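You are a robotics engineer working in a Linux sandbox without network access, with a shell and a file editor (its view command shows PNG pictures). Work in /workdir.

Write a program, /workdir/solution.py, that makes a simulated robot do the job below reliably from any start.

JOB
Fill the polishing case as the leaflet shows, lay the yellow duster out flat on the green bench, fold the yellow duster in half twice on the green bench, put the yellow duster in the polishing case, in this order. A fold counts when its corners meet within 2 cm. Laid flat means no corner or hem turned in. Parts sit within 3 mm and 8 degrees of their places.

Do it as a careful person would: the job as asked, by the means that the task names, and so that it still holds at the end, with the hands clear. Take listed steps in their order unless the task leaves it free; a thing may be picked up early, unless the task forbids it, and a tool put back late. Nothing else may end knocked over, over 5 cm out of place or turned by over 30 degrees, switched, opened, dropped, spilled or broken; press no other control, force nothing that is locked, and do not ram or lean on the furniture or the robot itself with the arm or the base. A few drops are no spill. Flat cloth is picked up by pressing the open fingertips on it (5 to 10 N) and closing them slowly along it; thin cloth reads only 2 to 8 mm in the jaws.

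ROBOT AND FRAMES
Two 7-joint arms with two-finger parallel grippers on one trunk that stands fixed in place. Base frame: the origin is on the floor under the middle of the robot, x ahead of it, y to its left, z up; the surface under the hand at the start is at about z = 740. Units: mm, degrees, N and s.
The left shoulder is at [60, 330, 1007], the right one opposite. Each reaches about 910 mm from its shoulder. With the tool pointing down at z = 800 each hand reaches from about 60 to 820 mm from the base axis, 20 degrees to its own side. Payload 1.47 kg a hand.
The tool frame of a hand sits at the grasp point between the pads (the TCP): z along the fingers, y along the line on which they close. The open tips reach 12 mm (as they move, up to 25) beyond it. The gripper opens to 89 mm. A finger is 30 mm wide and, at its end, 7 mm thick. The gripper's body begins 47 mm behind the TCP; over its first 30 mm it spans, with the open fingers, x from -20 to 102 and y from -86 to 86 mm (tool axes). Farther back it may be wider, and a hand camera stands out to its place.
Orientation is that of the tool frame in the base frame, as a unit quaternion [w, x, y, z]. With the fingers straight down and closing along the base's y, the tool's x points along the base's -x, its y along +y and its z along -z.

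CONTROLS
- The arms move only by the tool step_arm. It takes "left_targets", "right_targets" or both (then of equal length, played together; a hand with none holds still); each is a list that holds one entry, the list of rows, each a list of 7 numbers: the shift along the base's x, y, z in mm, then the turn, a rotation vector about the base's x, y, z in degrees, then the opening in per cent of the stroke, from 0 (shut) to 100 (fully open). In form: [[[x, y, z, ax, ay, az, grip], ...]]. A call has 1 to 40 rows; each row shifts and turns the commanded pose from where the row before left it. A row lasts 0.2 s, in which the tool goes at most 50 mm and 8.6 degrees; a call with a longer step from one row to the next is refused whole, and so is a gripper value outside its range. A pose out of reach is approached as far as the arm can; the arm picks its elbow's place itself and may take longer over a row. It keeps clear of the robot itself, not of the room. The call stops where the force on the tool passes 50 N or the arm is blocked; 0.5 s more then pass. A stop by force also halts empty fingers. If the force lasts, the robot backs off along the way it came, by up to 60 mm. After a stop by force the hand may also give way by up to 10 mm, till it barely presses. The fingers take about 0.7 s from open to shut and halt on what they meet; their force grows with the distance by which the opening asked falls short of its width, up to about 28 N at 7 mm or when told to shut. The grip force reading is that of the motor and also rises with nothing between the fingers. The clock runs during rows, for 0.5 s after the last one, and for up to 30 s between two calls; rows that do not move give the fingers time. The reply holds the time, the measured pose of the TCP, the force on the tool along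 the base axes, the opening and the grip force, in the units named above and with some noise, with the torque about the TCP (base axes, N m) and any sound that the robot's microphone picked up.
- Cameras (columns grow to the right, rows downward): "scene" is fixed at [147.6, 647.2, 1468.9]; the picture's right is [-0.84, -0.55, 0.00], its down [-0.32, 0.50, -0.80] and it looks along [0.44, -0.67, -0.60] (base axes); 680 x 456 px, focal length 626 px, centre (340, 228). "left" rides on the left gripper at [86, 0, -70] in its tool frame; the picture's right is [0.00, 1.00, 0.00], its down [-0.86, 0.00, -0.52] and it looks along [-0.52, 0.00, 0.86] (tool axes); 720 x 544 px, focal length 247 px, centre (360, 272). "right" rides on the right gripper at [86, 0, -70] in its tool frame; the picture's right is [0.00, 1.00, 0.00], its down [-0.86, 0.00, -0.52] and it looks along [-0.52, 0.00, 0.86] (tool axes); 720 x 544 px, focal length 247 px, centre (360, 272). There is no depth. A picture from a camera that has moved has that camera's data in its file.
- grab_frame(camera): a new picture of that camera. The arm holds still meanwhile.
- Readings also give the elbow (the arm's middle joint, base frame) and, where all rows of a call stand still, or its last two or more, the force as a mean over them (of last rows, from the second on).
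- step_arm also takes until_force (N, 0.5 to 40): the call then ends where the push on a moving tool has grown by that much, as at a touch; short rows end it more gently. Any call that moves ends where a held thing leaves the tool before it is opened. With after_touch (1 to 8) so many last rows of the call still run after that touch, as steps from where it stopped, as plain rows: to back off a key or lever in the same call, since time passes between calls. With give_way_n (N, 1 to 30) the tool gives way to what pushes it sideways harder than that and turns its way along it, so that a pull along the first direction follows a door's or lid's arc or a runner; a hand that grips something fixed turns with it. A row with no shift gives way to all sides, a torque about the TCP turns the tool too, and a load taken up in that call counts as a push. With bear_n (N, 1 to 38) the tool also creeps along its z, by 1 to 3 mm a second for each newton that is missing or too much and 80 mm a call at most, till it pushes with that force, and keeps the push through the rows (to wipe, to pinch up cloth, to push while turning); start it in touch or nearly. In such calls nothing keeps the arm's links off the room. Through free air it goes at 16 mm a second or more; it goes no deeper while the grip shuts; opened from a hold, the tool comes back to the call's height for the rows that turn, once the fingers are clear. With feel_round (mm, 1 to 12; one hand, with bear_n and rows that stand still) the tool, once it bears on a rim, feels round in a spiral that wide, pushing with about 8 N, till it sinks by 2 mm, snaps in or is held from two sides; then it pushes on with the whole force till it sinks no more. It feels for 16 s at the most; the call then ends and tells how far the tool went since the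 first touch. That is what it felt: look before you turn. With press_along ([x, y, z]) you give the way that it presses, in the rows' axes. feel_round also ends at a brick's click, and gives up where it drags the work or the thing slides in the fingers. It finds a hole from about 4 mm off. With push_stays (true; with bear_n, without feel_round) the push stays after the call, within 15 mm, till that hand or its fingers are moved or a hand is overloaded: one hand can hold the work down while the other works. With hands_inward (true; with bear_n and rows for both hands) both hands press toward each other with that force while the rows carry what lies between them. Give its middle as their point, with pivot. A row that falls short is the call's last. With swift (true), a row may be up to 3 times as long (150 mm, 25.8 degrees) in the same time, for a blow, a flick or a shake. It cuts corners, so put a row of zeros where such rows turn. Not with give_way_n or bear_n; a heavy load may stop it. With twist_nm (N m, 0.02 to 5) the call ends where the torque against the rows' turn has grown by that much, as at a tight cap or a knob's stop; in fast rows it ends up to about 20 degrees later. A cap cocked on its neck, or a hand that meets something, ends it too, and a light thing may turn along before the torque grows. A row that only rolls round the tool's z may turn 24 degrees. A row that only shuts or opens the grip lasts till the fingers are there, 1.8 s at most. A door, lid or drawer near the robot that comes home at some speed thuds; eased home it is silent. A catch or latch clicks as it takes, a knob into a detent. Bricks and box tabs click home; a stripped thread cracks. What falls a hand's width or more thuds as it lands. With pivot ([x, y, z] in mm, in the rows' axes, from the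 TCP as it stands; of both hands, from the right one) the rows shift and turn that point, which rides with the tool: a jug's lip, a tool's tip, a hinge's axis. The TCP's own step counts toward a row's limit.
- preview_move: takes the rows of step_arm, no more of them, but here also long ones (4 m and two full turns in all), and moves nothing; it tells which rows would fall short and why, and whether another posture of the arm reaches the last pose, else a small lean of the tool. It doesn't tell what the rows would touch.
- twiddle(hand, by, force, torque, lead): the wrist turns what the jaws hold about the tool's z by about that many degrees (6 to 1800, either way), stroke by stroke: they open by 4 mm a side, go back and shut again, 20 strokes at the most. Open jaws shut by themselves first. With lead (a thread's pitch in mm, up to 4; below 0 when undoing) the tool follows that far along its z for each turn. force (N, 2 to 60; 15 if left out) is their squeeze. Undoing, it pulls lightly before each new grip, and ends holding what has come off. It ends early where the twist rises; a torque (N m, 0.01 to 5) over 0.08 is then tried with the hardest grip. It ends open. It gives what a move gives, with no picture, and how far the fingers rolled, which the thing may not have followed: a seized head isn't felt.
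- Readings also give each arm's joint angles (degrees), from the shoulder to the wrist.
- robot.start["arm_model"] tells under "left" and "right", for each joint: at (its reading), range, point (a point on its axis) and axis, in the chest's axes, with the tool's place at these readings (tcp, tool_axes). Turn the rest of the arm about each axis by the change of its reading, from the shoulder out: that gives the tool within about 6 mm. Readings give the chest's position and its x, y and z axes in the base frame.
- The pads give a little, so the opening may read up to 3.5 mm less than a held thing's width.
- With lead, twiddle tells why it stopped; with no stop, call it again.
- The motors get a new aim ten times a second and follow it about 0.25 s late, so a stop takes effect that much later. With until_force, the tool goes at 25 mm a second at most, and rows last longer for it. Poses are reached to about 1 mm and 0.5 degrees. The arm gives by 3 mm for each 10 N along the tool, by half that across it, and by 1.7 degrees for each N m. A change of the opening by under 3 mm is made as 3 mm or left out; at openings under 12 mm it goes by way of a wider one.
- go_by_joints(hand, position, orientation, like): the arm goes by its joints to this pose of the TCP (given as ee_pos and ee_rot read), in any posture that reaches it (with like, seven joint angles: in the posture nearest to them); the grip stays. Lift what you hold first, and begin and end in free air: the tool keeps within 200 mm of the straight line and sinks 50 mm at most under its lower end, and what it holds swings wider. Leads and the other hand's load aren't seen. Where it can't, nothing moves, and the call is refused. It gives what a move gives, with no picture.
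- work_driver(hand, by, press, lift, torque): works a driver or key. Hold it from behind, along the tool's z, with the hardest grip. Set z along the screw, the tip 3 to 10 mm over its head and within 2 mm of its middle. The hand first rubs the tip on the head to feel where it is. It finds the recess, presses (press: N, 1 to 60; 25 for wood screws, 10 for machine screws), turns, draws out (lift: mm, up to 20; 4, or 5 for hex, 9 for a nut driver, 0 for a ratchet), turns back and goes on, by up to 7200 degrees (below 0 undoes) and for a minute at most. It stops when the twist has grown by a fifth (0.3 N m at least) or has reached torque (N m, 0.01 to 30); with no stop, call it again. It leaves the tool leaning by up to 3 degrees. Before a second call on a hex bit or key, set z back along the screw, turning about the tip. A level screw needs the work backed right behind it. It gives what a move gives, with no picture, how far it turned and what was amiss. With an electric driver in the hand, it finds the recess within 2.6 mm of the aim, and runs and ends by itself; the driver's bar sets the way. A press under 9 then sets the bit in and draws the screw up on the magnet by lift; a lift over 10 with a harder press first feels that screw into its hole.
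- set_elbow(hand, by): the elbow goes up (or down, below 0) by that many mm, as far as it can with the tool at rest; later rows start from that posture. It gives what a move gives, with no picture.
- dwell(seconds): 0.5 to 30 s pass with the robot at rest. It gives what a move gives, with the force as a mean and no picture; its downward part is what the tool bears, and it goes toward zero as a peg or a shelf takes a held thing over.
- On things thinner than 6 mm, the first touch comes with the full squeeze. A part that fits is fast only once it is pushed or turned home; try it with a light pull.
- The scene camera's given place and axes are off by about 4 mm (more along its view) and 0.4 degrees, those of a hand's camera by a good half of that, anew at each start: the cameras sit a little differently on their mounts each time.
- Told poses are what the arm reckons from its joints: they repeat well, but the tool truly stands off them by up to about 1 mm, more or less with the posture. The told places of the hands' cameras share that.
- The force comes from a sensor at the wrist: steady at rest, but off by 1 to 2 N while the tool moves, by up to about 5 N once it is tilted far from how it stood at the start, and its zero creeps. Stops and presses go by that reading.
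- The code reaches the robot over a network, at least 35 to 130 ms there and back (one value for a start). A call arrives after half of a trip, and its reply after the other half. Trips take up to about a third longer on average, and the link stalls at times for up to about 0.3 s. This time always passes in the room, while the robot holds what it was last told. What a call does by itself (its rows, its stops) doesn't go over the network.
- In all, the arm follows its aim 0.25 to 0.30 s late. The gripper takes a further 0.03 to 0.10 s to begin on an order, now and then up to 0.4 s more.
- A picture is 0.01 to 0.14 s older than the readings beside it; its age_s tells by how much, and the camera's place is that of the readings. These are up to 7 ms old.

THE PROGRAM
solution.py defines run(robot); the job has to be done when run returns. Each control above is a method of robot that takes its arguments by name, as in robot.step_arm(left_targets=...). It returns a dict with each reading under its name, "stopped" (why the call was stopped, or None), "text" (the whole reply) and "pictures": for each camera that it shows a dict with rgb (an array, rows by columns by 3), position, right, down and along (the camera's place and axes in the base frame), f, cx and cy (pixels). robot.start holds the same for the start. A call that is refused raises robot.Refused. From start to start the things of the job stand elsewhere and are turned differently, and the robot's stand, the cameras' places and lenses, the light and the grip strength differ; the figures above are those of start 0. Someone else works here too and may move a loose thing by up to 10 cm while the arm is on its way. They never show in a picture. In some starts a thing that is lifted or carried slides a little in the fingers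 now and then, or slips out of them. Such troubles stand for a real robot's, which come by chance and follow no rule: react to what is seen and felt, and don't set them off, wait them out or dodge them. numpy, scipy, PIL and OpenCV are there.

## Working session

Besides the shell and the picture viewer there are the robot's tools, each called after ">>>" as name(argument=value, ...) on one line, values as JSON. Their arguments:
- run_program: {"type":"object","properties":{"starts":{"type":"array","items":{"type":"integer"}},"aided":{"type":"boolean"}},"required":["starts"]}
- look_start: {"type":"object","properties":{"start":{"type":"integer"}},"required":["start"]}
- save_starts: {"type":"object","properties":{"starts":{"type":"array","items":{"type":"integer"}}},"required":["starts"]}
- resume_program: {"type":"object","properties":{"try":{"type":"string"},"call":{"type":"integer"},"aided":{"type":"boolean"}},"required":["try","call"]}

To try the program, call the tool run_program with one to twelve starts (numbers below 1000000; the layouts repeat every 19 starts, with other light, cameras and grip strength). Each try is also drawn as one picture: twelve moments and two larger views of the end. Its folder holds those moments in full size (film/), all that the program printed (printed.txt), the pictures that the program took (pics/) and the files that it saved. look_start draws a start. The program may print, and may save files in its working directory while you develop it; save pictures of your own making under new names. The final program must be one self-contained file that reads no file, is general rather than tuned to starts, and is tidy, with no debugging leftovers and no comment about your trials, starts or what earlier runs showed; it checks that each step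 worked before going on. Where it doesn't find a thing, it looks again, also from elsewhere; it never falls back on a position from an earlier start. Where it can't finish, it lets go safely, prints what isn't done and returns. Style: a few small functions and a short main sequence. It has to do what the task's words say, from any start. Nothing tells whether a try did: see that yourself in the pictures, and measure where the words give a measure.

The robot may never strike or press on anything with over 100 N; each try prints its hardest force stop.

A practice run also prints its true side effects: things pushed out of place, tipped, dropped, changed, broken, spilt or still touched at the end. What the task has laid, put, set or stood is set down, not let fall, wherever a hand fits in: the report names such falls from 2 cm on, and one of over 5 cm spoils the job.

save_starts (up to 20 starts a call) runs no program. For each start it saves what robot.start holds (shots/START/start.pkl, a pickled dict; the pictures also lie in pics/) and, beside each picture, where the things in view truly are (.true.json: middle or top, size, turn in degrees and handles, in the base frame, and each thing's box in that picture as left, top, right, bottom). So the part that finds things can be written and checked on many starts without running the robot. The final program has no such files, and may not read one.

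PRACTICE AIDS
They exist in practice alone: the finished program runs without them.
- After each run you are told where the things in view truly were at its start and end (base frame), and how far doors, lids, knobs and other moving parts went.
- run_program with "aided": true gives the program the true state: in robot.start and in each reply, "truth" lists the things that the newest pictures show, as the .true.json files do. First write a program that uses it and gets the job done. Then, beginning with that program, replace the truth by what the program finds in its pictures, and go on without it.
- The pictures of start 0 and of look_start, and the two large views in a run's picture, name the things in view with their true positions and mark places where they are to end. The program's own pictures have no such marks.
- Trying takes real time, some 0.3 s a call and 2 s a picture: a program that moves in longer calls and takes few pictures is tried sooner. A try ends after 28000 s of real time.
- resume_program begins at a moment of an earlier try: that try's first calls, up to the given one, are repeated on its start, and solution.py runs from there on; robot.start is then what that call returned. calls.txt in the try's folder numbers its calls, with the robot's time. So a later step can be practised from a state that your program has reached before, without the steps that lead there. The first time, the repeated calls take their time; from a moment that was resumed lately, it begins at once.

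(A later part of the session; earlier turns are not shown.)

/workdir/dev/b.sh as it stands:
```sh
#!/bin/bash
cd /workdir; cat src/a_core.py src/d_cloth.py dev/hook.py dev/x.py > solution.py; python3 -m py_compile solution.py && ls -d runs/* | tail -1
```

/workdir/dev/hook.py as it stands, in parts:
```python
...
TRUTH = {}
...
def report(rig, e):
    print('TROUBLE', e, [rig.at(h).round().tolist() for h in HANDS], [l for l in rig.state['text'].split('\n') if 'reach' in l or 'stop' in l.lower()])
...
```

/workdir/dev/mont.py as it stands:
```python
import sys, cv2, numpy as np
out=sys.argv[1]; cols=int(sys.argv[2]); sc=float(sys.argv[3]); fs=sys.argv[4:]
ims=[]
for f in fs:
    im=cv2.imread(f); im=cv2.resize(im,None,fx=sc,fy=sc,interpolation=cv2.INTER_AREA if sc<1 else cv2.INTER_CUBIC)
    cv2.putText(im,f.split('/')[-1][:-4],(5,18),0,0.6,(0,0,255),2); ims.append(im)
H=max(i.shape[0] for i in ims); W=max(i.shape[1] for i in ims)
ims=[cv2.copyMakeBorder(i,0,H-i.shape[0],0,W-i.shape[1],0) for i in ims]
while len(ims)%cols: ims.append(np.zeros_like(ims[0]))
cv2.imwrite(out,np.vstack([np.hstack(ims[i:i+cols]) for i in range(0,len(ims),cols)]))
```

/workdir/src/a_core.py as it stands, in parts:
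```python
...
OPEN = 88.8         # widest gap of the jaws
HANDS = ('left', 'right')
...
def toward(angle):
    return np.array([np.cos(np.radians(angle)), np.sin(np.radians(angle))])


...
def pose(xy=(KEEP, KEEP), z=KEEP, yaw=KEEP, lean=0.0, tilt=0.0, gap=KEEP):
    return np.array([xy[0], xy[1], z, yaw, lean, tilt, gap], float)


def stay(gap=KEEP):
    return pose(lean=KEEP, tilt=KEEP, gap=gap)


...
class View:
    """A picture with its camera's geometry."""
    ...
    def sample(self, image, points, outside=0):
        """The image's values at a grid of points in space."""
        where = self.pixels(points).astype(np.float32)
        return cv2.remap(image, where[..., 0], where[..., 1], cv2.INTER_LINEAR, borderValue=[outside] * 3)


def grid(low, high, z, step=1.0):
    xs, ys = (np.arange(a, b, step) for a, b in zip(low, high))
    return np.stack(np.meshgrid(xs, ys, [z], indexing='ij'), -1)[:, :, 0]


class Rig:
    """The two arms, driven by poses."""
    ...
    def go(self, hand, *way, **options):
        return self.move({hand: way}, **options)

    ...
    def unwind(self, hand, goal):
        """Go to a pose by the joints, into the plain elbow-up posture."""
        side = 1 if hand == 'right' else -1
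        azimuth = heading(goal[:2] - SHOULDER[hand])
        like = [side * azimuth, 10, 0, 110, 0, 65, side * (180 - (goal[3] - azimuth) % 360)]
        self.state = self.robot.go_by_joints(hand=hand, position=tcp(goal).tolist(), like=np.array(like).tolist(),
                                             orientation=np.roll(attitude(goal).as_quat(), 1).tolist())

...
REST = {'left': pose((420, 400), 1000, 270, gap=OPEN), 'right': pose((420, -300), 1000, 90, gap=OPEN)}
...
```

```bash
cd /workdir; python3 dev/mont.py dev/a.png 2 1 runs/003_start0/pics/002_right.png runs/003_start0/pics/005_right.png runs/003_start0/pics/008_right.png runs/003_start0/pics/010_right.png;  python3 dev/mont.py dev/b.png 2 1 runs/003_start0/pics/012_right.png runs/003_start0/pics/018_right.png runs/003_start0/pics/022_right.png runs/003_start0/pics/024_right.png; cat runs/003_start0/solution.py | tail -40; cat dev/truths.py
```

```text
            r += [[0.0] * 6 + [r[-1][6]]] * (n - len(r))
        for i in range(0, n, 40):
            s.last = s.r.step_arm(**{h + '_targets': [r[i:i + 40]] for h, r in rows.items()}, **kw)
            if s.last['stopped']:
                print('STOP', s.last['stopped']); break
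        return s.last
    def go(s, h, p=None, R=None, g=None, speed=40, nmin=1, **kw):
        return s.play({h: s.rows(h, [(p, R, g)], speed, nmin=nmin)}, **kw)
    def snap(s, cam, tag=None):
        rep = s.r.grab_frame(camera=cam)
        pic = rep['pictures'][cam]
        if 'truth' in rep: s.last['truth'] = rep['truth']
        if tag:
            pickle.dump({'pic': pic, 'reply': {k: v for k, v in s.last.items() if k != 'pictures'}}, open(f'{tag}.pkl', 'wb'))
        return pic
    def truth(s, name, top=False):
        for t in s.last.get('truth', []):
            if t['name'] == name and ('top' in t) == top: return t
    def say(s, h, tag=''):
        L = s.last
        print(tag, h, 't', L['time_s'], L[h + '_ee_pos'], np.round(s.rot(h).as_euler('zyx', degrees=True), 1), 'F', L[h + '_force'], 'gap', L[h + '_finger_gap'], 'gf', L[h + '_gripper_force'], 'J', L[h + '_joint angles'])
def run(robot):
    b = Bot(robot)
    print(os.getcwd(), os.listdir('.'))
    print(robot.start.get('truth'))
    t0=time.time()
    r = b.play({'right': b.rows('right', [([520, -360, 950], down(0), 100)]), 'left': b.rows('left', [([640, 320, 1000], down(0), 100)])})
    print(time.time()-t0, r.keys(), r['text'], r['pictures'].keys())
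    b.snap('right', 'r0'); b.snap('left', 'l0'); print(b.last.keys(), b.last['text'])
    print(time.time()-t0)
    b.go('right', [530, -360, 860]); b.say('right'); b.snap('right', 'r1')
    b.go('right', [600, -360, 860]); b.say('right'); b.snap('right', 'r2')
    b.go('right', [520, -360, 835]); b.say('right'); b.snap('right', 'r3')
    b.go('right', [520, -360, 880], down(90)); b.say('right'); b.snap('right', 'r4')
    b.go('right', [520, -360, 880], down(0)); b.say('right')
    b.go('right', [520, -360, 880], down(90)); b.go('right', [520, -360, 880], down(180)); b.say('right'); b.snap('right', 'r5'); b.go('right', [520, -360, 880], down(90))
    b.go('right', [420, -300, 920], down(0)); b.say('right'); b.snap('right', 'r6')
    b.go('right', [380, -340, 850], down(0), 0, nmin=5); b.say('right'); b.snap('right', 'r7')
    b.go('left', [700, 320, 900]); b.say('left'); b.snap('left', 'l1')
    print(time.time()-t0)
import json,glob,pickle
for s in range(19):
    d=pickle.load(open(f'shots/{s}/start.pkl','rb'))
    th={}
    for c in ['scene','left','right']:
        for t in json.load(open(f'shots/{s}/pics/000_{c}.true.json'))['things']:
            th[(t['name'],'top' in t)]=t
    print('==',s,'L',d['left_ee_pos'],'R',d['right_ee_pos'],'chest',d['chest position'])
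    for k,t in sorted(th.items()):
        if 'corners' in t: print('  ',k[0],[int(x) for x in t['centre']],t['top_z'],t['lies_open'],[[int(x) for x in c] for c in t['own_corners']])
        else: print('  ',k[0],[int(x) for x in t.get('centre',t.get('top'))],[int(x) for x in t['size']],t['yaw'],t.get('tilt') or '')
```

View /workdir/dev/a.png

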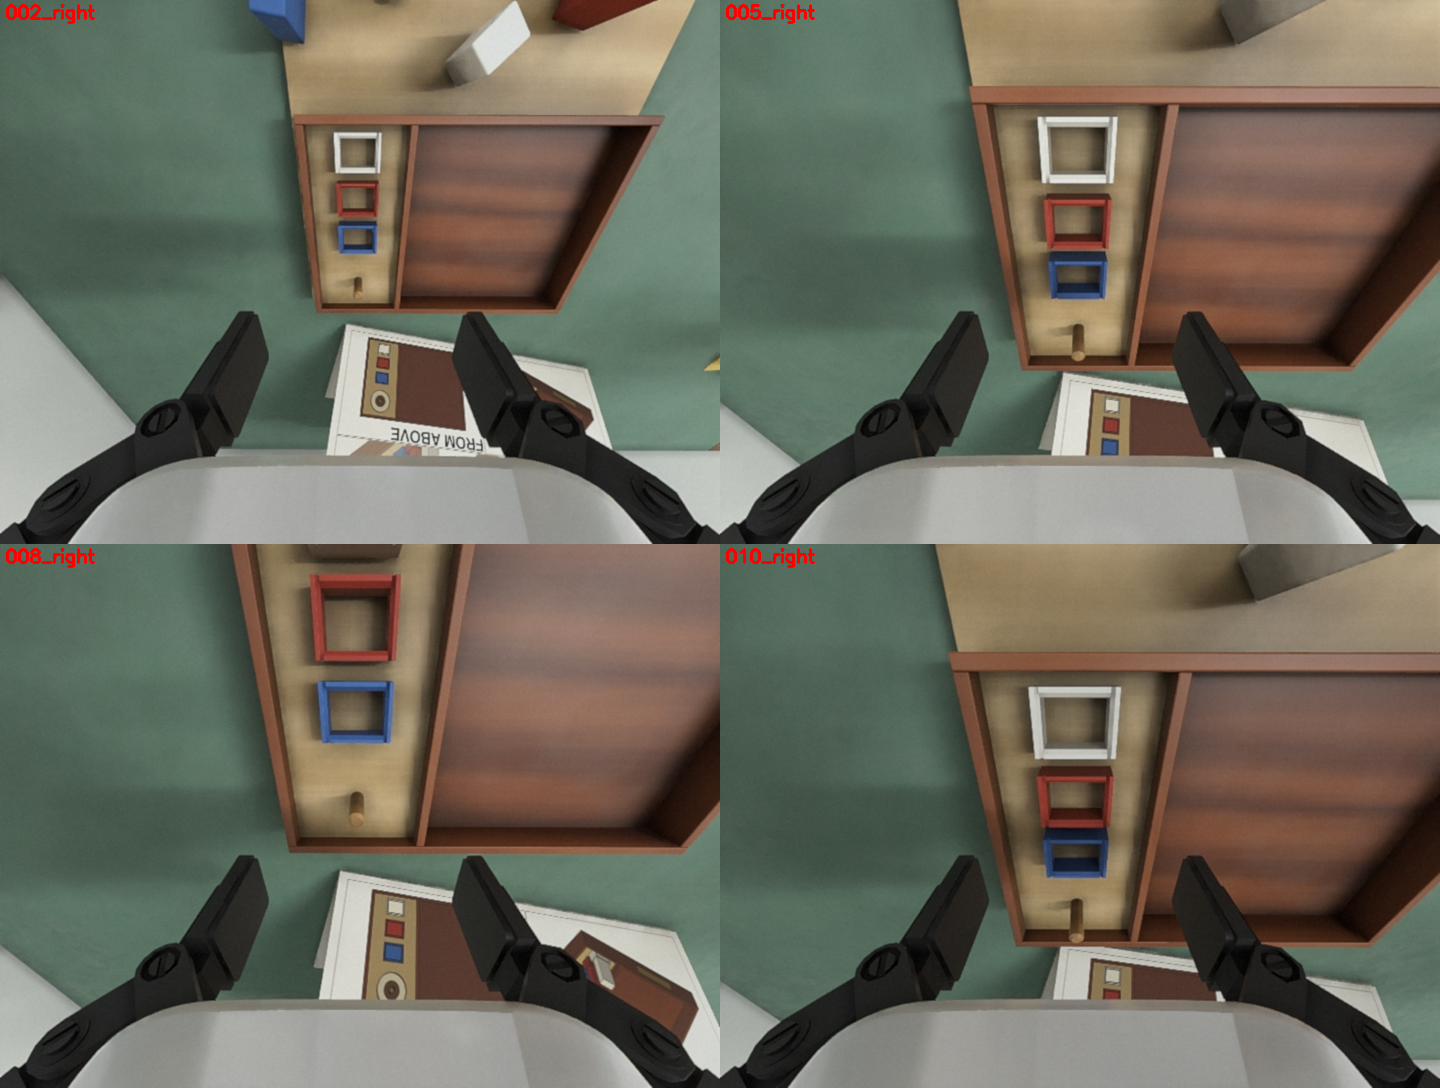

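View /workdir/dev/b.png

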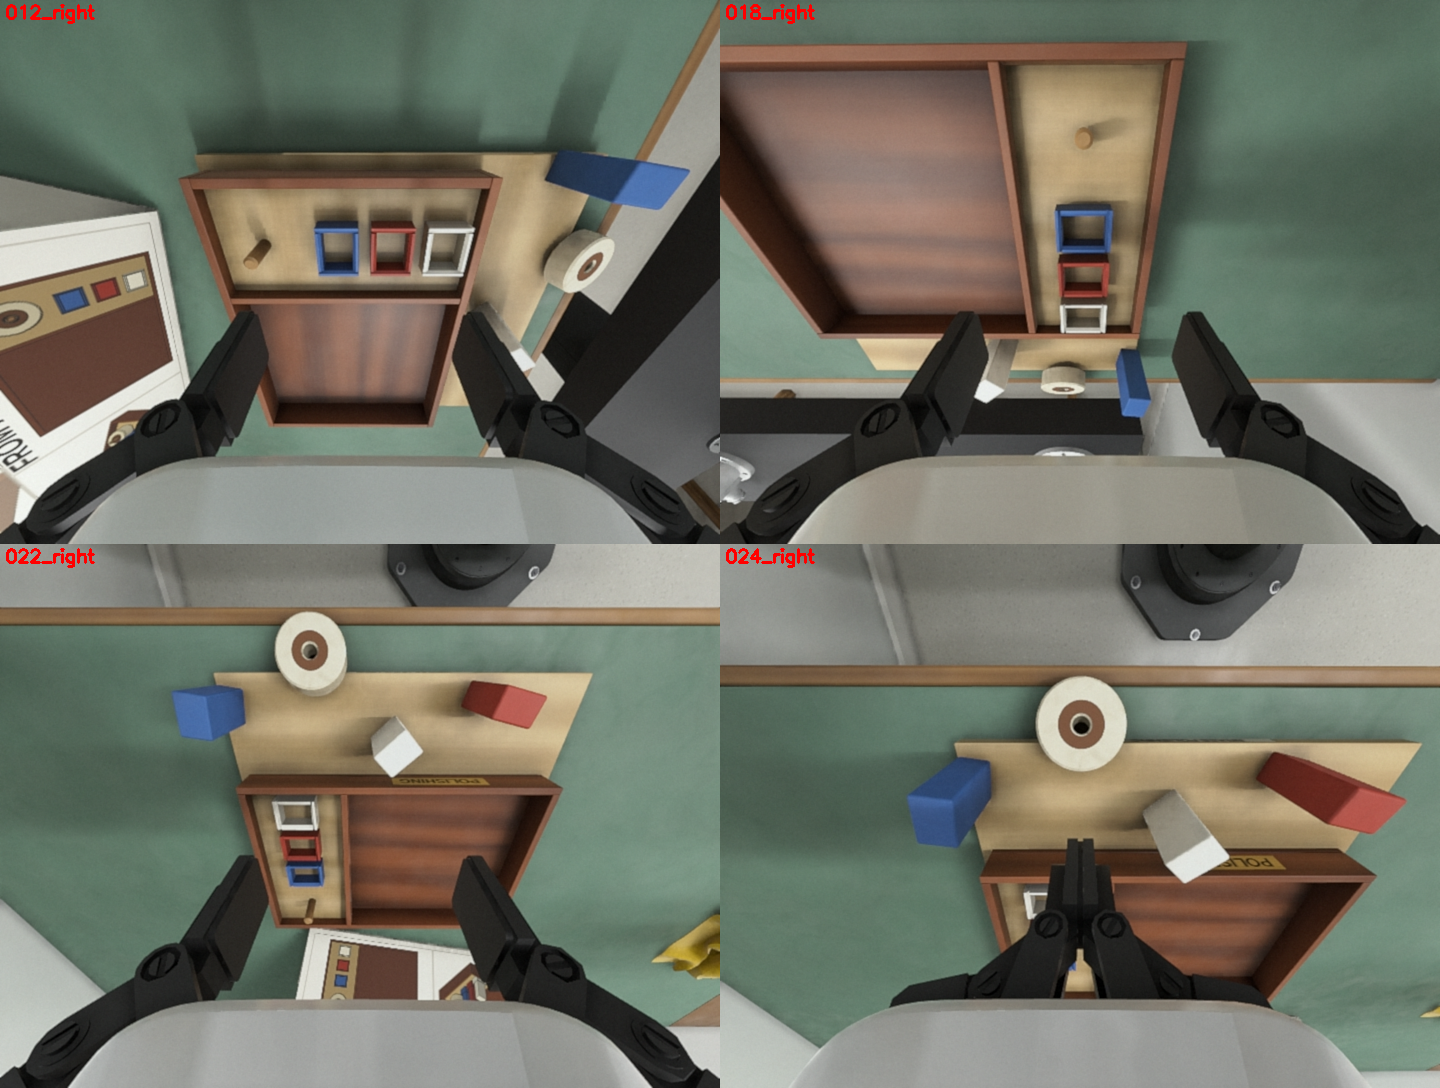

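```bash
cd /workdir; cat > dev/rect.py <<'E'
import pickle,sys,numpy as np,cv2
exec(open('/workdir/src/a_core.py').read())
def load(f): 
    d=pickle.load(open(f,'rb')); return View(d['pic'] if 'pic' in d else d)
def loadpng(f):
    import json
    j=json.load(open(f[:-4]+'.json')); j['rgb']=cv2.imread(f)[...,::-1]
    return View(j)
def rect(v,low,high,z,step=0.25,tick=10):
    g=grid(low,high,z,step); im=v.sample(v.rgb,g)[...,::-1].clip(0,255).astype(np.uint8).copy()
    for x in range(int(np.ceil(low[0]/tick)*tick),int(high[0]),tick):
        r=int((x-low[0])/step); im[r,:12]=255; cv2.putText(im,str(x),(12,r+4),0,0.35,(255,255,255),1)
    for y in range(int(np.ceil(low[1]/tick)*tick),int(high[1]),tick):
        c=int((y-low[1])/step); im[:12,c]=255; cv2.putText(im,str(-y),(c-10,22),0,0.3,(255,255,255),1)
    return im
E
cat runs/003_start0/pics/005_right.json; python3 - <<'E'
exec(open('/workdir/dev/rect.py').read())
vs=[load(f'/workdir/runs/003_start0/r{i}.pkl') for i in range(8)]
for v in vs: print(v.origin, v.focal)
ims=[rect(vs[i],(420,-425),(650,-300),785) for i in (1,4,5)]
cv2.imwrite('/workdir/dev/a.png',np.hstack(ims))
E
```

```text
{"position": [444.6, -361.2, 930.6], "right": [-0.0019, 1.0, -0.0031], "down": [0.8571, 0.0032, 0.5151], "along": [0.5151, -0.0016, -0.8571], "f": 246.7, "cx": 360.0, "cy": 272.0, "age_s": 0.041}[ 435.  -360.3 1020.1] 246.7
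[ 444.6 -361.2  930.6] 246.7
[ 515.3 -360.2  930.7] 246.7
[ 434.3 -360.4  905.6] 246.7
[ 521.2 -446.3  950.2] 246.7
[ 605.5 -361.   949.7] 246.7
[ 334.3 -300.9  990.6] 246.7
[ 295.1 -340.8  919.6] 246.7
```

View /workdir/dev/a.png

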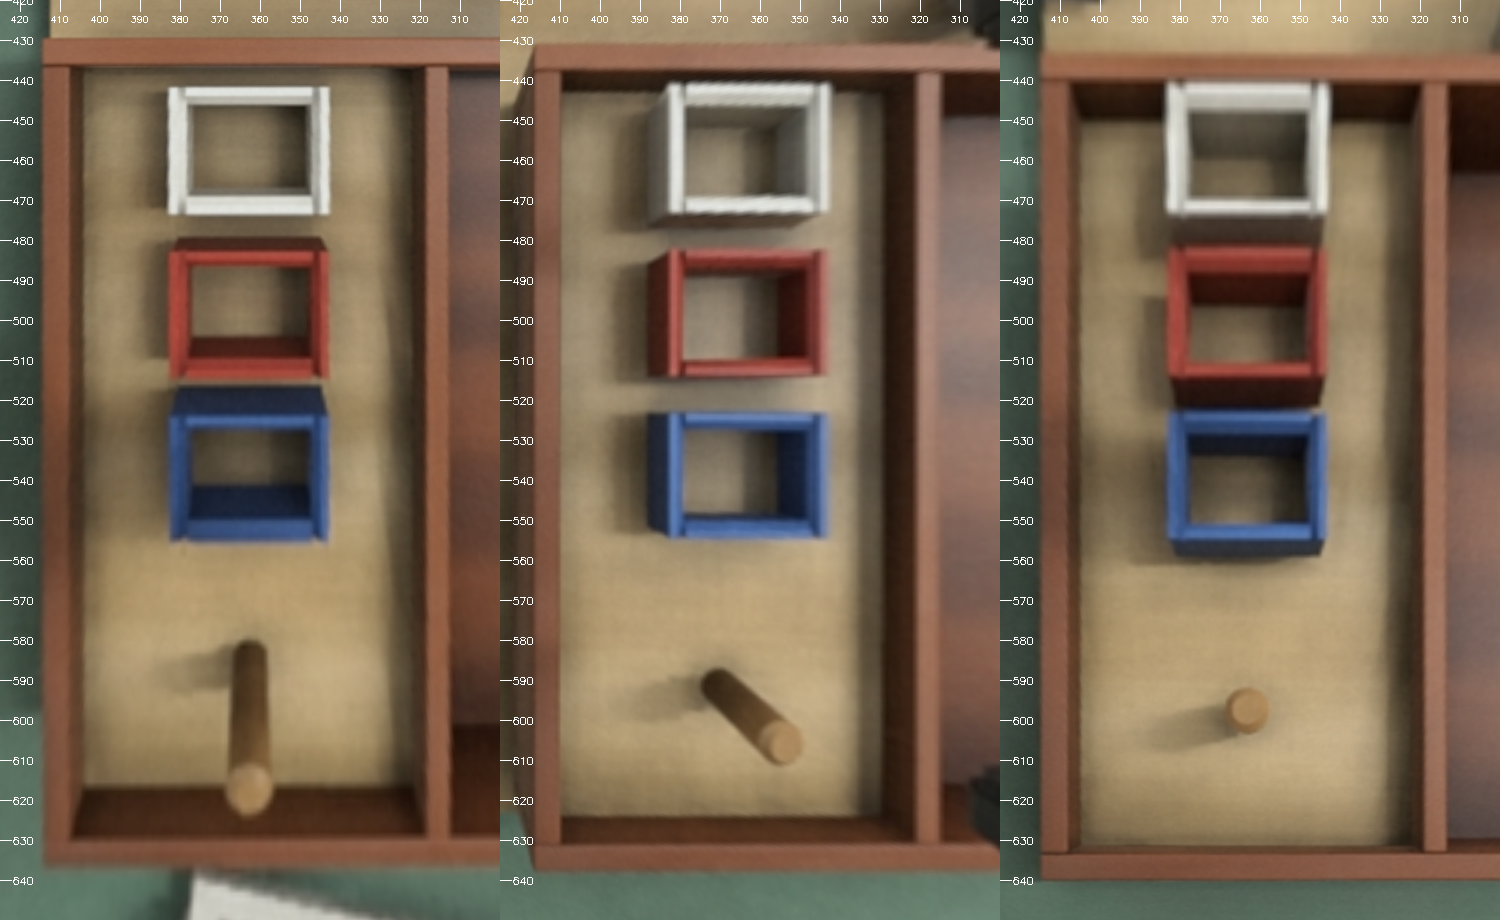

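```bash
cd /workdir; cp dev/x.py dev/x_fold1.py; cat > dev/x.py <<'E'
import json
def above(rig, xy, yaw, z=860):
    rig.go('right', pose(np.array(xy[:2]) + 86 * toward(yaw), z, yaw, gap=OPEN), stay(), stay(), stay())
def run(robot):
    rig = Rig(robot); log = []
    def shot(tag):
        rep = robot.grab_frame(camera='right'); log.append([tag, rep['truth']])
        for t in rep['truth']: TRUTH[t['name'], 'top' in t] = t
    try:
        for h in HANDS: rig.unwind(h, REST[h])
        above(rig, (560, -270), 180, 1120); shot('over')
        c = np.array(TRUTH['polishing case', False]['centre'][:2])
        above(rig, c + (-36, -98), 180, 900); above(rig, c + (-36, -98), 180); shot('s180')
        above(rig, c + (-36, -98), 90); shot('s90')
        for n in ['blue compound bar', 'red compound bar', 'white compound bar', 'hard buffing wheel']:
            above(rig, np.array(TRUTH[n, False]['centre'][:2]) + (3, -3), 90); shot(n)
        above(rig, np.array(TRUTH[n, False]['centre'][:2]) + (70, 0), 180); shot('wheel2')
    except Trouble as e: report(rig, e)
    except robot.Refused as e: print('REFUSED', e)
    json.dump(log, open('log.json', 'w'))
E
dev/b.sh
```

```text
runs/076_start0
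```

>>> run_program(starts=[19,20,21,22,23,24,25,26,27,28], aided=true)

```text
start 19: the program ran to its end; ended at 32 s after 19 calls; force stops 0; side effects: none; picture: runs/077_start19/film.png
truly, at the start (base frame, mm): white compound bar middle [391.0, -273.0, 783.0], turned 133.0 degrees; red compound bar middle [359.0, -195.0, 783.0], turned 77.0 degrees; blue compound bar middle [365.0, -415.0, 783.0], turned 171.0 degrees; hard buffing wheel middle [329.0, -339.0, 758.0], turned -69.0 degrees; yellow duster middle [709.0, 323.0, 753.0], its own corners [[586.0, 264.0, 741.0], [803.0, 238.0, 741.0], [821.0, 393.0, 741.0], [621.0, 420.0, 741.0]], 40% lying open; green bench top [695.0, -192.0, 740.0], turned -90.0 degrees; polishing case top [534.0, -217.0, 758.0], turned -90.0 degrees; polishing case middle [534.0, -265.0, 779.0], turned -90.0 degrees; polishing board middle [492.0, -265.0, 746.0], turned -90.0 degrees
truly, at the end (base frame, mm): white compound bar middle [391.0, -273.0, 783.0], turned 133.0 degrees; red compound bar middle [359.0, -195.0, 783.0], turned 77.0 degrees; blue compound bar middle [365.0, -415.0, 783.0], turned 171.0 degrees; hard buffing wheel middle [329.0, -339.0, 758.0], turned -69.0 degrees; yellow duster middle [709.0, 323.0, 753.0], its own corners [[586.0, 264.0, 741.0], [803.0, 238.0, 741.0], [821.0, 393.0, 741.0], [621.0, 420.0, 741.0]], 40% lying open; green bench top [695.0, -192.0, 740.0], turned -90.0 degrees; polishing case top [534.0, -217.0, 758.0], turned -90.0 degrees; polishing board middle [492.0, -265.0, 746.0], turned -90.0 degrees; polishing case middle [534.0, -265.0, 779.0], turned -90.0 degrees; red tape gun middle [694.0, 579.0, 769.0], turned 10.0 degrees

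start 20: the program ran to its end; ended at 36 s after 19 calls; force stops 0; side effects: none; picture: runs/077_start20/film.png
truly, at the start (base frame, mm): white compound bar middle [390.0, -189.0, 771.0], turned -172.0 degrees; red compound bar middle [431.0, -245.0, 783.0], turned -28.0 degrees; blue compound bar middle [379.0, -531.0, 771.0], turned -52.0 degrees; hard buffing wheel middle [423.0, -460.0, 762.0], turned -90.0 degrees; yellow duster middle [714.0, 233.0, 753.0], its own corners [[601.0, 157.0, 741.0], [819.0, 162.0, 741.0], [814.0, 319.0, 741.0], [613.0, 317.0, 741.0]], 40% lying open; green bench top [745.0, -292.0, 740.0], turned -90.0 degrees; polishing case top [584.0, -317.0, 758.0], turned -90.0 degrees; polishing board middle [542.0, -365.0, 746.0], turned -90.0 degrees; polishing case middle [584.0, -365.0, 779.0], turned -90.0 degrees
truly, at the end (base frame, mm): white compound bar middle [390.0, -189.0, 771.0], turned -172.0 degrees; red compound bar middle [431.0, -245.0, 783.0], turned -28.0 degrees; blue compound bar middle [379.0, -531.0, 771.0], turned -52.0 degrees; hard buffing wheel middle [423.0, -460.0, 762.0], turned -90.0 degrees; yellow duster middle [714.0, 233.0, 753.0], its own corners [[601.0, 157.0, 741.0], [819.0, 162.0, 741.0], [814.0, 319.0, 741.0], [613.0, 317.0, 741.0]], 40% lying open; green bench top [745.0, -292.0, 740.0], turned -90.0 degrees; polishing case top [584.0, -317.0, 758.0], turned -90.0 degrees; polishing board middle [542.0, -365.0, 746.0], turned -90.0 degrees; polishing case middle [584.0, -365.0, 779.0], turned -90.0 degrees; red tape gun middle [744.0, 479.0, 769.0], turned 10.0 degrees

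start 21: the program ran to its end; ended at 31 s after 19 calls; force stops 0; side effects: none; picture: runs/077_start21/film.png
truly, at the start (base frame, mm): white compound bar middle [389.0, -290.0, 783.0], turned 0.0 degrees; red compound bar middle [366.0, -218.0, 783.0], turned 150.0 degrees; blue compound bar middle [371.0, -341.0, 783.0], turned 42.0 degrees; hard buffing wheel middle [327.0, -404.0, 758.0], turned 8.0 degrees; yellow duster middle [691.0, 271.0, 753.0], its own corners [[583.0, 189.0, 741.0], [800.0, 207.0, 741.0], [787.0, 363.0, 741.0], [585.0, 349.0, 741.0]], 39% lying open; green bench top [695.0, -192.0, 740.0], turned -90.0 degrees; polishing case top [534.0, -218.0, 758.0], turned -90.0 degrees; polishing case middle [534.0, -265.0, 779.0], turned -90.0 degrees; polishing board middle [492.0, -265.0, 746.0], turned -90.0 degrees
truly, at the end (base frame, mm): white compound bar middle [389.0, -290.0, 783.0], turned 0.0 degrees; red compound bar middle [366.0, -218.0, 783.0], turned 150.0 degrees; blue compound bar middle [371.0, -341.0, 783.0], turned 42.0 degrees; hard buffing wheel middle [327.0, -404.0, 758.0], turned 8.0 degrees; yellow duster middle [691.0, 271.0, 753.0], its own corners [[583.0, 189.0, 741.0], [800.0, 207.0, 741.0], [787.0, 363.0, 741.0], [585.0, 349.0, 741.0]], 39% lying open; green bench top [695.0, -192.0, 740.0], turned -90.0 degrees; polishing case top [534.0, -218.0, 758.0], turned -90.0 degrees; polishing board middle [492.0, -265.0, 746.0], turned -90.0 degrees; polishing case middle [534.0, -265.0, 779.0], turned -90.0 degrees; red tape gun middle [694.0, 579.0, 769.0], turned 10.0 degrees

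start 22: the program ran to its end; ended at 34 s after 19 calls; force stops 0; side effects: none; picture: runs/077_start22/film.png
truly, at the start (base frame, mm): white compound bar middle [306.0, -245.0, 783.0], turned 136.0 degrees; red compound bar middle [339.0, -62.0, 783.0], turned -1.0 degrees; blue compound bar middle [295.0, -202.0, 783.0], turned -176.0 degrees; hard buffing wheel middle [306.0, -356.0, 762.0], turned 94.0 degrees; yellow duster middle [582.0, 388.0, 753.0], its own corners [[479.0, 299.0, 741.0], [695.0, 329.0, 741.0], [672.0, 485.0, 741.0], [472.0, 459.0, 741.0]], 40% lying open; green bench top [645.0, -142.0, 740.0], turned -90.0 degrees; polishing case top [484.0, -167.0, 758.0], turned -90.0 degrees; polishing case middle [484.0, -215.0, 779.0], turned -90.0 degrees; polishing board middle [442.0, -215.0, 746.0], turned -90.0 degrees
truly, at the end (base frame, mm): white compound bar middle [306.0, -245.0, 783.0], turned 136.0 degrees; red compound bar middle [339.0, -62.0, 783.0], turned -1.0 degrees; blue compound bar middle [295.0, -202.0, 783.0], turned -176.0 degrees; hard buffing wheel middle [306.0, -356.0, 762.0], turned 94.0 degrees; yellow duster middle [582.0, 388.0, 753.0], its own corners [[479.0, 299.0, 741.0], [695.0, 329.0, 741.0], [672.0, 485.0, 741.0], [472.0, 459.0, 741.0]], 40% lying open; green bench top [645.0, -142.0, 740.0], turned -90.0 degrees; polishing case top [484.0, -167.0, 758.0], turned -90.0 degrees; polishing board middle [442.0, -215.0, 746.0], turned -90.0 degrees; polishing case middle [484.0, -215.0, 779.0], turned -90.0 degrees; red tape gun middle [644.0, 629.0, 769.0], turned 10.0 degrees

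start 23: the program ran to its end; ended at 35 s after 19 calls; force stops 0; side effects: none; picture: runs/077_start23/film.png
truly, at the start (base frame, mm): white compound bar middle [398.0, -209.0, 783.0], turned -22.0 degrees; red compound bar middle [407.0, -101.0, 783.0], turned 65.0 degrees; blue compound bar middle [426.0, -266.0, 783.0], turned -4.0 degrees; hard buffing wheel middle [404.0, -334.0, 762.0], turned -163.0 degrees; yellow duster middle [706.0, 368.0, 753.0], its own corners [[589.0, 299.0, 741.0], [807.0, 291.0, 741.0], [812.0, 448.0, 741.0], [611.0, 458.0, 741.0]], 39% lying open; green bench top [745.0, -142.0, 740.0], turned -90.0 degrees; polishing case top [584.0, -167.0, 758.0], turned -90.0 degrees; polishing board middle [542.0, -215.0, 746.0], turned -90.0 degrees; polishing case middle [584.0, -215.0, 779.0], turned -90.0 degrees
truly, at the end (base frame, mm): white compound bar middle [398.0, -209.0, 783.0], turned -22.0 degrees; red compound bar middle [407.0, -101.0, 783.0], turned 65.0 degrees; blue compound bar middle [426.0, -266.0, 783.0], turned -4.0 degrees; hard buffing wheel middle [404.0, -334.0, 762.0], turned -163.0 degrees; yellow duster middle [706.0, 368.0, 753.0], its own corners [[589.0, 299.0, 741.0], [807.0, 291.0, 741.0], [812.0, 448.0, 741.0], [611.0, 458.0, 741.0]], 39% lying open; green bench top [745.0, -142.0, 740.0], turned -90.0 degrees; polishing case top [584.0, -167.0, 758.0], turned -90.0 degrees; polishing board middle [542.0, -215.0, 746.0], turned -90.0 degrees; polishing case middle [584.0, -215.0, 779.0], turned -90.0 degrees

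start 24: the program ran to its end; ended at 34 s after 19 calls; force stops 0; side effects: none; picture: runs/077_start24/film.png
truly, at the start (base frame, mm): white compound bar middle [340.0, -250.0, 783.0], turned -78.0 degrees; red compound bar middle [324.0, -108.0, 783.0], turned -90.0 degrees; blue compound bar middle [334.0, -201.0, 783.0], turned -146.0 degrees; hard buffing wheel middle [298.0, -312.0, 762.0], turned 99.0 degrees; yellow duster middle [607.0, 356.0, 753.0], its own corners [[511.0, 260.0, 741.0], [724.0, 306.0, 741.0], [690.0, 459.0, 741.0], [493.0, 420.0, 741.0]], 40% lying open; green bench top [645.0, -92.0, 740.0], turned -90.0 degrees; polishing case top [484.0, -117.0, 758.0], turned -90.0 degrees; polishing case middle [484.0, -165.0, 779.0], turned -90.0 degrees; polishing board middle [442.0, -165.0, 746.0], turned -90.0 degrees; polishing leaflet middle [756.0, -65.0, 873.0], turned -88.0 degrees
truly, at the end (base frame, mm): white compound bar middle [340.0, -250.0, 783.0], turned -78.0 degrees; red compound bar middle [324.0, -108.0, 783.0], turned -90.0 degrees; blue compound bar middle [334.0, -201.0, 783.0], turned -146.0 degrees; hard buffing wheel middle [298.0, -312.0, 762.0], turned 99.0 degrees; yellow duster middle [607.0, 356.0, 753.0], its own corners [[511.0, 260.0, 741.0], [724.0, 306.0, 741.0], [690.0, 459.0, 741.0], [493.0, 420.0, 741.0]], 40% lying open; green bench top [645.0, -92.0, 740.0], turned -90.0 degrees; polishing case top [484.0, -117.0, 758.0], turned -90.0 degrees; polishing board middle [442.0, -165.0, 746.0], turned -90.0 degrees; polishing case middle [484.0, -165.0, 779.0], turned -90.0 degrees

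start 25: the program ran to its end; ended at 35 s after 19 calls; force stops 0; side effects: none; picture: runs/077_start25/film.png
truly, at the start (base frame, mm): white compound bar middle [315.0, -63.0, 783.0], turned -171.0 degrees; red compound bar middle [292.0, -115.0, 783.0], turned -5.0 degrees; blue compound bar middle [342.0, -275.0, 783.0], turned -145.0 degrees; hard buffing wheel middle [313.0, -385.0, 759.0], turned -111.0 degrees; yellow duster middle [638.0, 332.0, 753.0], its own corners [[510.0, 289.0, 741.0], [721.0, 237.0, 741.0], [758.0, 389.0, 741.0], [563.0, 440.0, 741.0]], 40% lying open; green bench top [645.0, -142.0, 740.0], turned -90.0 degrees; polishing case top [484.0, -167.0, 758.0], turned -90.0 degrees; polishing case middle [484.0, -215.0, 779.0], turned -90.0 degrees; polishing board middle [442.0, -215.0, 746.0], turned -90.0 degrees
truly, at the end (base frame, mm): white compound bar middle [315.0, -63.0, 783.0], turned -171.0 degrees; red compound bar middle [292.0, -115.0, 783.0], turned -5.0 degrees; blue compound bar middle [342.0, -275.0, 783.0], turned -145.0 degrees; hard buffing wheel middle [313.0, -385.0, 759.0], turned -111.0 degrees; yellow duster middle [638.0, 332.0, 753.0], its own corners [[510.0, 289.0, 741.0], [721.0, 237.0, 741.0], [758.0, 389.0, 741.0], [563.0, 440.0, 741.0]], 40% lying open; green bench top [645.0, -142.0, 740.0], turned -90.0 degrees; polishing case top [484.0, -167.0, 758.0], turned -90.0 degrees; polishing case middle [484.0, -215.0, 779.0], turned -90.0 degrees; polishing board middle [442.0, -215.0, 746.0], turned -90.0 degrees; red tape gun middle [644.0, 629.0, 769.0], turned 10.0 degrees

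start 26: the program ran to its end; ended at 34 s after 19 calls; force stops 0; side effects: none; picture: runs/077_start26/film.png
truly, at the start (base frame, mm): white compound bar middle [397.0, -202.0, 783.0], turned 176.0 degrees; red compound bar middle [410.0, -279.0, 783.0], turned -64.0 degrees; blue compound bar middle [393.0, -362.0, 783.0], turned -172.0 degrees; hard buffing wheel middle [398.0, -419.0, 762.0], turned -7.0 degrees; yellow duster middle [734.0, 222.0, 753.0], its own corners [[621.0, 147.0, 741.0], [839.0, 150.0, 741.0], [836.0, 307.0, 741.0], [635.0, 307.0, 741.0]], 39% lying open; green bench top [745.0, -242.0, 740.0], turned -90.0 degrees; polishing case top [584.0, -267.0, 758.0], turned -90.0 degrees; polishing board middle [542.0, -315.0, 746.0], turned -90.0 degrees; polishing case middle [584.0, -315.0, 779.0], turned -90.0 degrees
truly, at the end (base frame, mm): white compound bar middle [397.0, -202.0, 783.0], turned 176.0 degrees; red compound bar middle [410.0, -279.0, 783.0], turned -64.0 degrees; blue compound bar middle [393.0, -362.0, 783.0], turned -172.0 degrees; hard buffing wheel middle [398.0, -419.0, 762.0], turned -7.0 degrees; yellow duster middle [734.0, 222.0, 753.0], its own corners [[621.0, 147.0, 741.0], [839.0, 150.0, 741.0], [836.0, 307.0, 741.0], [635.0, 307.0, 741.0]], 39% lying open; green bench top [745.0, -242.0, 740.0], turned -90.0 degrees; polishing case top [584.0, -267.0, 758.0], turned -90.0 degrees; polishing board middle [542.0, -315.0, 746.0], turned -90.0 degrees; polishing case middle [584.0, -315.0, 779.0], turned -90.0 degrees

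start 27: the program ran to its end; ended at 33 s after 19 calls; force stops 0; side effects: none; picture: runs/077_start27/film.png
truly, at the start (base frame, mm): white compound bar middle [330.0, -94.0, 771.0], turned -107.0 degrees; red compound bar middle [389.0, -179.0, 783.0], turned 99.0 degrees; blue compound bar middle [386.0, -483.0, 751.0], turned -168.0 degrees; hard buffing wheel middle [325.0, -301.0, 757.0], turned 22.0 degrees; yellow duster middle [606.0, 318.0, 753.0], its own corners [[489.0, 249.0, 741.0], [706.0, 240.0, 741.0], [712.0, 397.0, 741.0], [511.0, 408.0, 741.0]], 40% lying open; green bench top [695.0, -192.0, 740.0], turned -90.0 degrees; polishing case top [534.0, -217.0, 758.0], turned -90.0 degrees; polishing case middle [534.0, -265.0, 779.0], turned -90.0 degrees; polishing board middle [492.0, -265.0, 746.0], turned -90.0 degrees; polishing leaflet middle [809.0, -91.0, 873.0], turned -89.0 degrees
truly, at the end (base frame, mm): white compound bar middle [330.0, -94.0, 771.0], turned -107.0 degrees; red compound bar middle [389.0, -179.0, 783.0], turned 99.0 degrees; blue compound bar middle [386.0, -483.0, 751.0], turned -168.0 degrees; hard buffing wheel middle [325.0, -301.0, 757.0], turned 22.0 degrees; yellow duster middle [606.0, 318.0, 753.0], its own corners [[489.0, 249.0, 741.0], [706.0, 240.0, 741.0], [712.0, 397.0, 741.0], [511.0, 408.0, 741.0]], 40% lying open; green bench top [695.0, -192.0, 740.0], turned -90.0 degrees; polishing case top [534.0, -217.0, 758.0], turned -90.0 degrees; polishing board middle [492.0, -265.0, 746.0], turned -90.0 degrees; polishing case middle [534.0, -265.0, 779.0], turned -90.0 degrees; red tape gun middle [694.0, 579.0, 769.0], turned 10.0 degrees

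start 28: the program ran to its end; ended at 35 s after 19 calls; force stops 0; side effects: none; picture: runs/077_start28/film.png
truly, at the start (base frame, mm): white compound bar middle [448.0, -257.0, 783.0], turned -87.0 degrees; red compound bar middle [393.0, -157.0, 783.0], turned -35.0 degrees; blue compound bar middle [405.0, -292.0, 783.0], turned -54.0 degrees; hard buffing wheel middle [395.0, -387.0, 762.0], turned -78.0 degrees; yellow duster middle [701.0, 299.0, 753.0], its own corners [[593.0, 216.0, 741.0], [810.0, 234.0, 741.0], [796.0, 390.0, 741.0], [596.0, 377.0, 741.0]], 40% lying open; green bench top [745.0, -192.0, 740.0], turned -90.0 degrees; polishing case top [584.0, -217.0, 758.0], turned -90.0 degrees; polishing board middle [542.0, -265.0, 746.0], turned -90.0 degrees; polishing case middle [584.0, -265.0, 779.0], turned -90.0 degrees
truly, at the end (base frame, mm): white compound bar middle [448.0, -257.0, 783.0], turned -87.0 degrees; red compound bar middle [393.0, -157.0, 783.0], turned -35.0 degrees; blue compound bar middle [405.0, -292.0, 783.0], turned -54.0 degrees; hard buffing wheel middle [395.0, -387.0, 762.0], turned -78.0 degrees; yellow duster middle [701.0, 299.0, 753.0], its own corners [[593.0, 216.0, 741.0], [810.0, 234.0, 741.0], [796.0, 390.0, 741.0], [596.0, 377.0, 741.0]], 40% lying open; green bench top [745.0, -192.0, 740.0], turned -90.0 degrees; polishing case top [584.0, -217.0, 758.0], turned -90.0 degrees; polishing board middle [542.0, -265.0, 746.0], turned -90.0 degrees; polishing case middle [584.0, -265.0, 779.0], turned -90.0 degrees
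```

>>> run_program(starts=[32,35,36,37], aided=true)

```text
start 32: the program ran to its end; ended at 35 s after 19 calls; force stops 0; side effects: none; picture: runs/078_start32/film.png
truly, at the start (base frame, mm): white compound bar middle [424.0, -115.0, 783.0], turned -55.0 degrees; red compound bar middle [393.0, -183.0, 783.0], turned 14.0 degrees; blue compound bar middle [452.0, -482.0, 755.0], turned -6.0 degrees; hard buffing wheel middle [411.0, -300.0, 762.0], turned -162.0 degrees; yellow duster middle [673.0, 247.0, 753.0], its own corners [[542.0, 212.0, 741.0], [749.0, 146.0, 741.0], [796.0, 296.0, 741.0], [605.0, 359.0, 741.0]], 40% lying open; green bench top [745.0, -192.0, 740.0], turned -90.0 degrees; polishing case top [584.0, -217.0, 758.0], turned -90.0 degrees; polishing board middle [542.0, -265.0, 746.0], turned -90.0 degrees; polishing case middle [584.0, -265.0, 779.0], turned -90.0 degrees
truly, at the end (base frame, mm): white compound bar middle [424.0, -115.0, 783.0], turned -55.0 degrees; red compound bar middle [393.0, -183.0, 783.0], turned 14.0 degrees; blue compound bar middle [452.0, -482.0, 755.0], turned -6.0 degrees; hard buffing wheel middle [411.0, -300.0, 762.0], turned -162.0 degrees; yellow duster middle [673.0, 247.0, 753.0], its own corners [[542.0, 212.0, 741.0], [749.0, 146.0, 741.0], [796.0, 296.0, 741.0], [605.0, 359.0, 741.0]], 40% lying open; green bench top [745.0, -192.0, 740.0], turned -90.0 degrees; polishing case top [584.0, -217.0, 758.0], turned -90.0 degrees; polishing board middle [542.0, -265.0, 746.0], turned -90.0 degrees; polishing case middle [584.0, -265.0, 779.0], turned -90.0 degrees

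start 35: the program ran to its end; ended at 31 s after 19 calls; force stops 0; side effects: none; picture: runs/078_start35/film.png
truly, at the start (base frame, mm): white compound bar middle [254.0, -163.0, 783.0], turned -33.0 degrees; red compound bar middle [274.0, -208.0, 783.0], turned -90.0 degrees; blue compound bar middle [259.0, -423.0, 783.0], turned -118.0 degrees; hard buffing wheel middle [269.0, -290.0, 762.0], turned 18.0 degrees; yellow duster middle [614.0, 292.0, 753.0], its own corners [[521.0, 193.0, 741.0], [732.0, 245.0, 741.0], [694.0, 398.0, 741.0], [498.0, 352.0, 741.0]], 40% lying open; green bench top [595.0, -192.0, 740.0], turned -90.0 degrees; polishing case top [434.0, -218.0, 758.0], turned -90.0 degrees; polishing case middle [434.0, -265.0, 779.0], turned -90.0 degrees; polishing leaflet middle [685.0, -280.0, 873.0], turned -97.0 degrees; polishing board middle [392.0, -265.0, 746.0], turned -90.0 degrees
truly, at the end (base frame, mm): white compound bar middle [254.0, -163.0, 783.0], turned -33.0 degrees; red compound bar middle [274.0, -208.0, 783.0], turned -90.0 degrees; blue compound bar middle [259.0, -423.0, 783.0], turned -118.0 degrees; hard buffing wheel middle [269.0, -290.0, 762.0], turned 18.0 degrees; yellow duster middle [614.0, 292.0, 753.0], its own corners [[521.0, 193.0, 741.0], [732.0, 245.0, 741.0], [694.0, 398.0, 741.0], [498.0, 352.0, 741.0]], 40% lying open; green bench top [595.0, -192.0, 740.0], turned -90.0 degrees; polishing case top [434.0, -218.0, 758.0], turned -90.0 degrees; polishing board middle [392.0, -265.0, 746.0], turned -90.0 degrees; polishing case middle [434.0, -265.0, 779.0], turned -90.0 degrees; red tape gun middle [594.0, 579.0, 769.0], turned 10.0 degrees; polishing leaflet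 middle [685.0, -280.0, 873.0], turned -97.0 degrees

start 36: the program ran to its end; ended at 35 s after 19 calls; force stops 0; side effects: none; picture: runs/078_start36/film.png
truly, at the start (base frame, mm): white compound bar middle [335.0, -95.0, 783.0], turned 59.0 degrees; red compound bar middle [330.0, -11.0, 751.0], turned 177.0 degrees; blue compound bar middle [351.0, -226.0, 783.0], turned -88.0 degrees; hard buffing wheel middle [325.0, -162.0, 762.0], turned -70.0 degrees; yellow duster middle [648.0, 305.0, 753.0], its own corners [[543.0, 219.0, 741.0], [759.0, 245.0, 741.0], [740.0, 400.0, 741.0], [540.0, 379.0, 741.0]], 40% lying open; green bench top [645.0, -142.0, 740.0], turned -90.0 degrees; polishing case top [484.0, -168.0, 758.0], turned -90.0 degrees; polishing board middle [442.0, -215.0, 746.0], turned -90.0 degrees; polishing case middle [484.0, -215.0, 779.0], turned -90.0 degrees
truly, at the end (base frame, mm): white compound bar middle [335.0, -95.0, 783.0], turned 59.0 degrees; red compound bar middle [330.0, -11.0, 751.0], turned 177.0 degrees; blue compound bar middle [351.0, -226.0, 783.0], turned -88.0 degrees; hard buffing wheel middle [325.0, -162.0, 762.0], turned -70.0 degrees; yellow duster middle [648.0, 305.0, 753.0], its own corners [[543.0, 219.0, 741.0], [759.0, 245.0, 741.0], [740.0, 400.0, 741.0], [540.0, 379.0, 741.0]], 40% lying open; green bench top [645.0, -142.0, 740.0], turned -90.0 degrees; polishing case top [484.0, -168.0, 758.0], turned -90.0 degrees; polishing board middle [442.0, -215.0, 746.0], turned -90.0 degrees; polishing case middle [484.0, -215.0, 779.0], turned -90.0 degrees; red tape gun middle [644.0, 629.0, 769.0], turned 10.0 degrees; polishing leaflet middle [744.0, -188.0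, 873.0], turned -88.0 degrees

start 37: the program ran to its end; ended at 34 s after 19 calls; force stops 0; side effects: none; picture: runs/078_start37/film.png
truly, at the start (base frame, mm): white compound bar middle [301.0, -63.0, 783.0], turned -104.0 degrees; red compound bar middle [336.0, -127.0, 783.0], turned 125.0 degrees; blue compound bar middle [324.0, -176.0, 783.0], turned -90.0 degrees; hard buffing wheel middle [276.0, -269.0, 758.0], turned -116.0 degrees; yellow duster middle [627.0, 425.0, 753.0], its own corners [[498.0, 382.0, 741.0], [710.0, 329.0, 741.0], [747.0, 481.0, 741.0], [553.0, 533.0, 741.0]], 40% lying open; green bench top [645.0, -92.0, 740.0], turned -90.0 degrees; polishing case top [484.0, -117.0, 758.0], turned -90.0 degrees; polishing case middle [484.0, -165.0, 779.0], turned -90.0 degrees; polishing board middle [442.0, -165.0, 746.0], turned -90.0 degrees; polishing leaflet middle [790.0, -144.0, 873.0], turned -76.0 degrees
truly, at the end (base frame, mm): white compound bar middle [301.0, -63.0, 783.0], turned -104.0 degrees; red compound bar middle [336.0, -127.0, 783.0], turned 125.0 degrees; blue compound bar middle [324.0, -176.0, 783.0], turned -90.0 degrees; hard buffing wheel middle [276.0, -269.0, 758.0], turned -116.0 degrees; yellow duster middle [627.0, 425.0, 753.0], its own corners [[498.0, 382.0, 741.0], [710.0, 329.0, 741.0], [747.0, 481.0, 741.0], [553.0, 533.0, 741.0]], 40% lying open; green bench top [645.0, -92.0, 740.0], turned -90.0 degrees; polishing case top [484.0, -117.0, 758.0], turned -90.0 degrees; polishing board middle [442.0, -165.0, 746.0], turned -90.0 degrees; polishing case middle [484.0, -165.0, 779.0], turned -90.0 degrees
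```

```bash
cd /workdir; cat runs/07[78]*/printed.txt | head; ls runs/077_start19/pics | tr '\n' ' '; python3 dev/mont.py dev/a.png 4 0.55 $(for d in runs/07[78]*; do ls $d/pics/*right.png | sed -n 2p; done)
```

```text
000_left.json 000_left.png 000_right.json 000_right.png 000_scene.json 000_scene.png 006_right.json 006_right.png 009_right.json 009_right.png 012_right.json 012_right.png 014_right.json 014_right.png 016_right.json 016_right.png 019_right.json 019_right.png 021_right.json 021_right.png 024_right.json 024_right.png 
```

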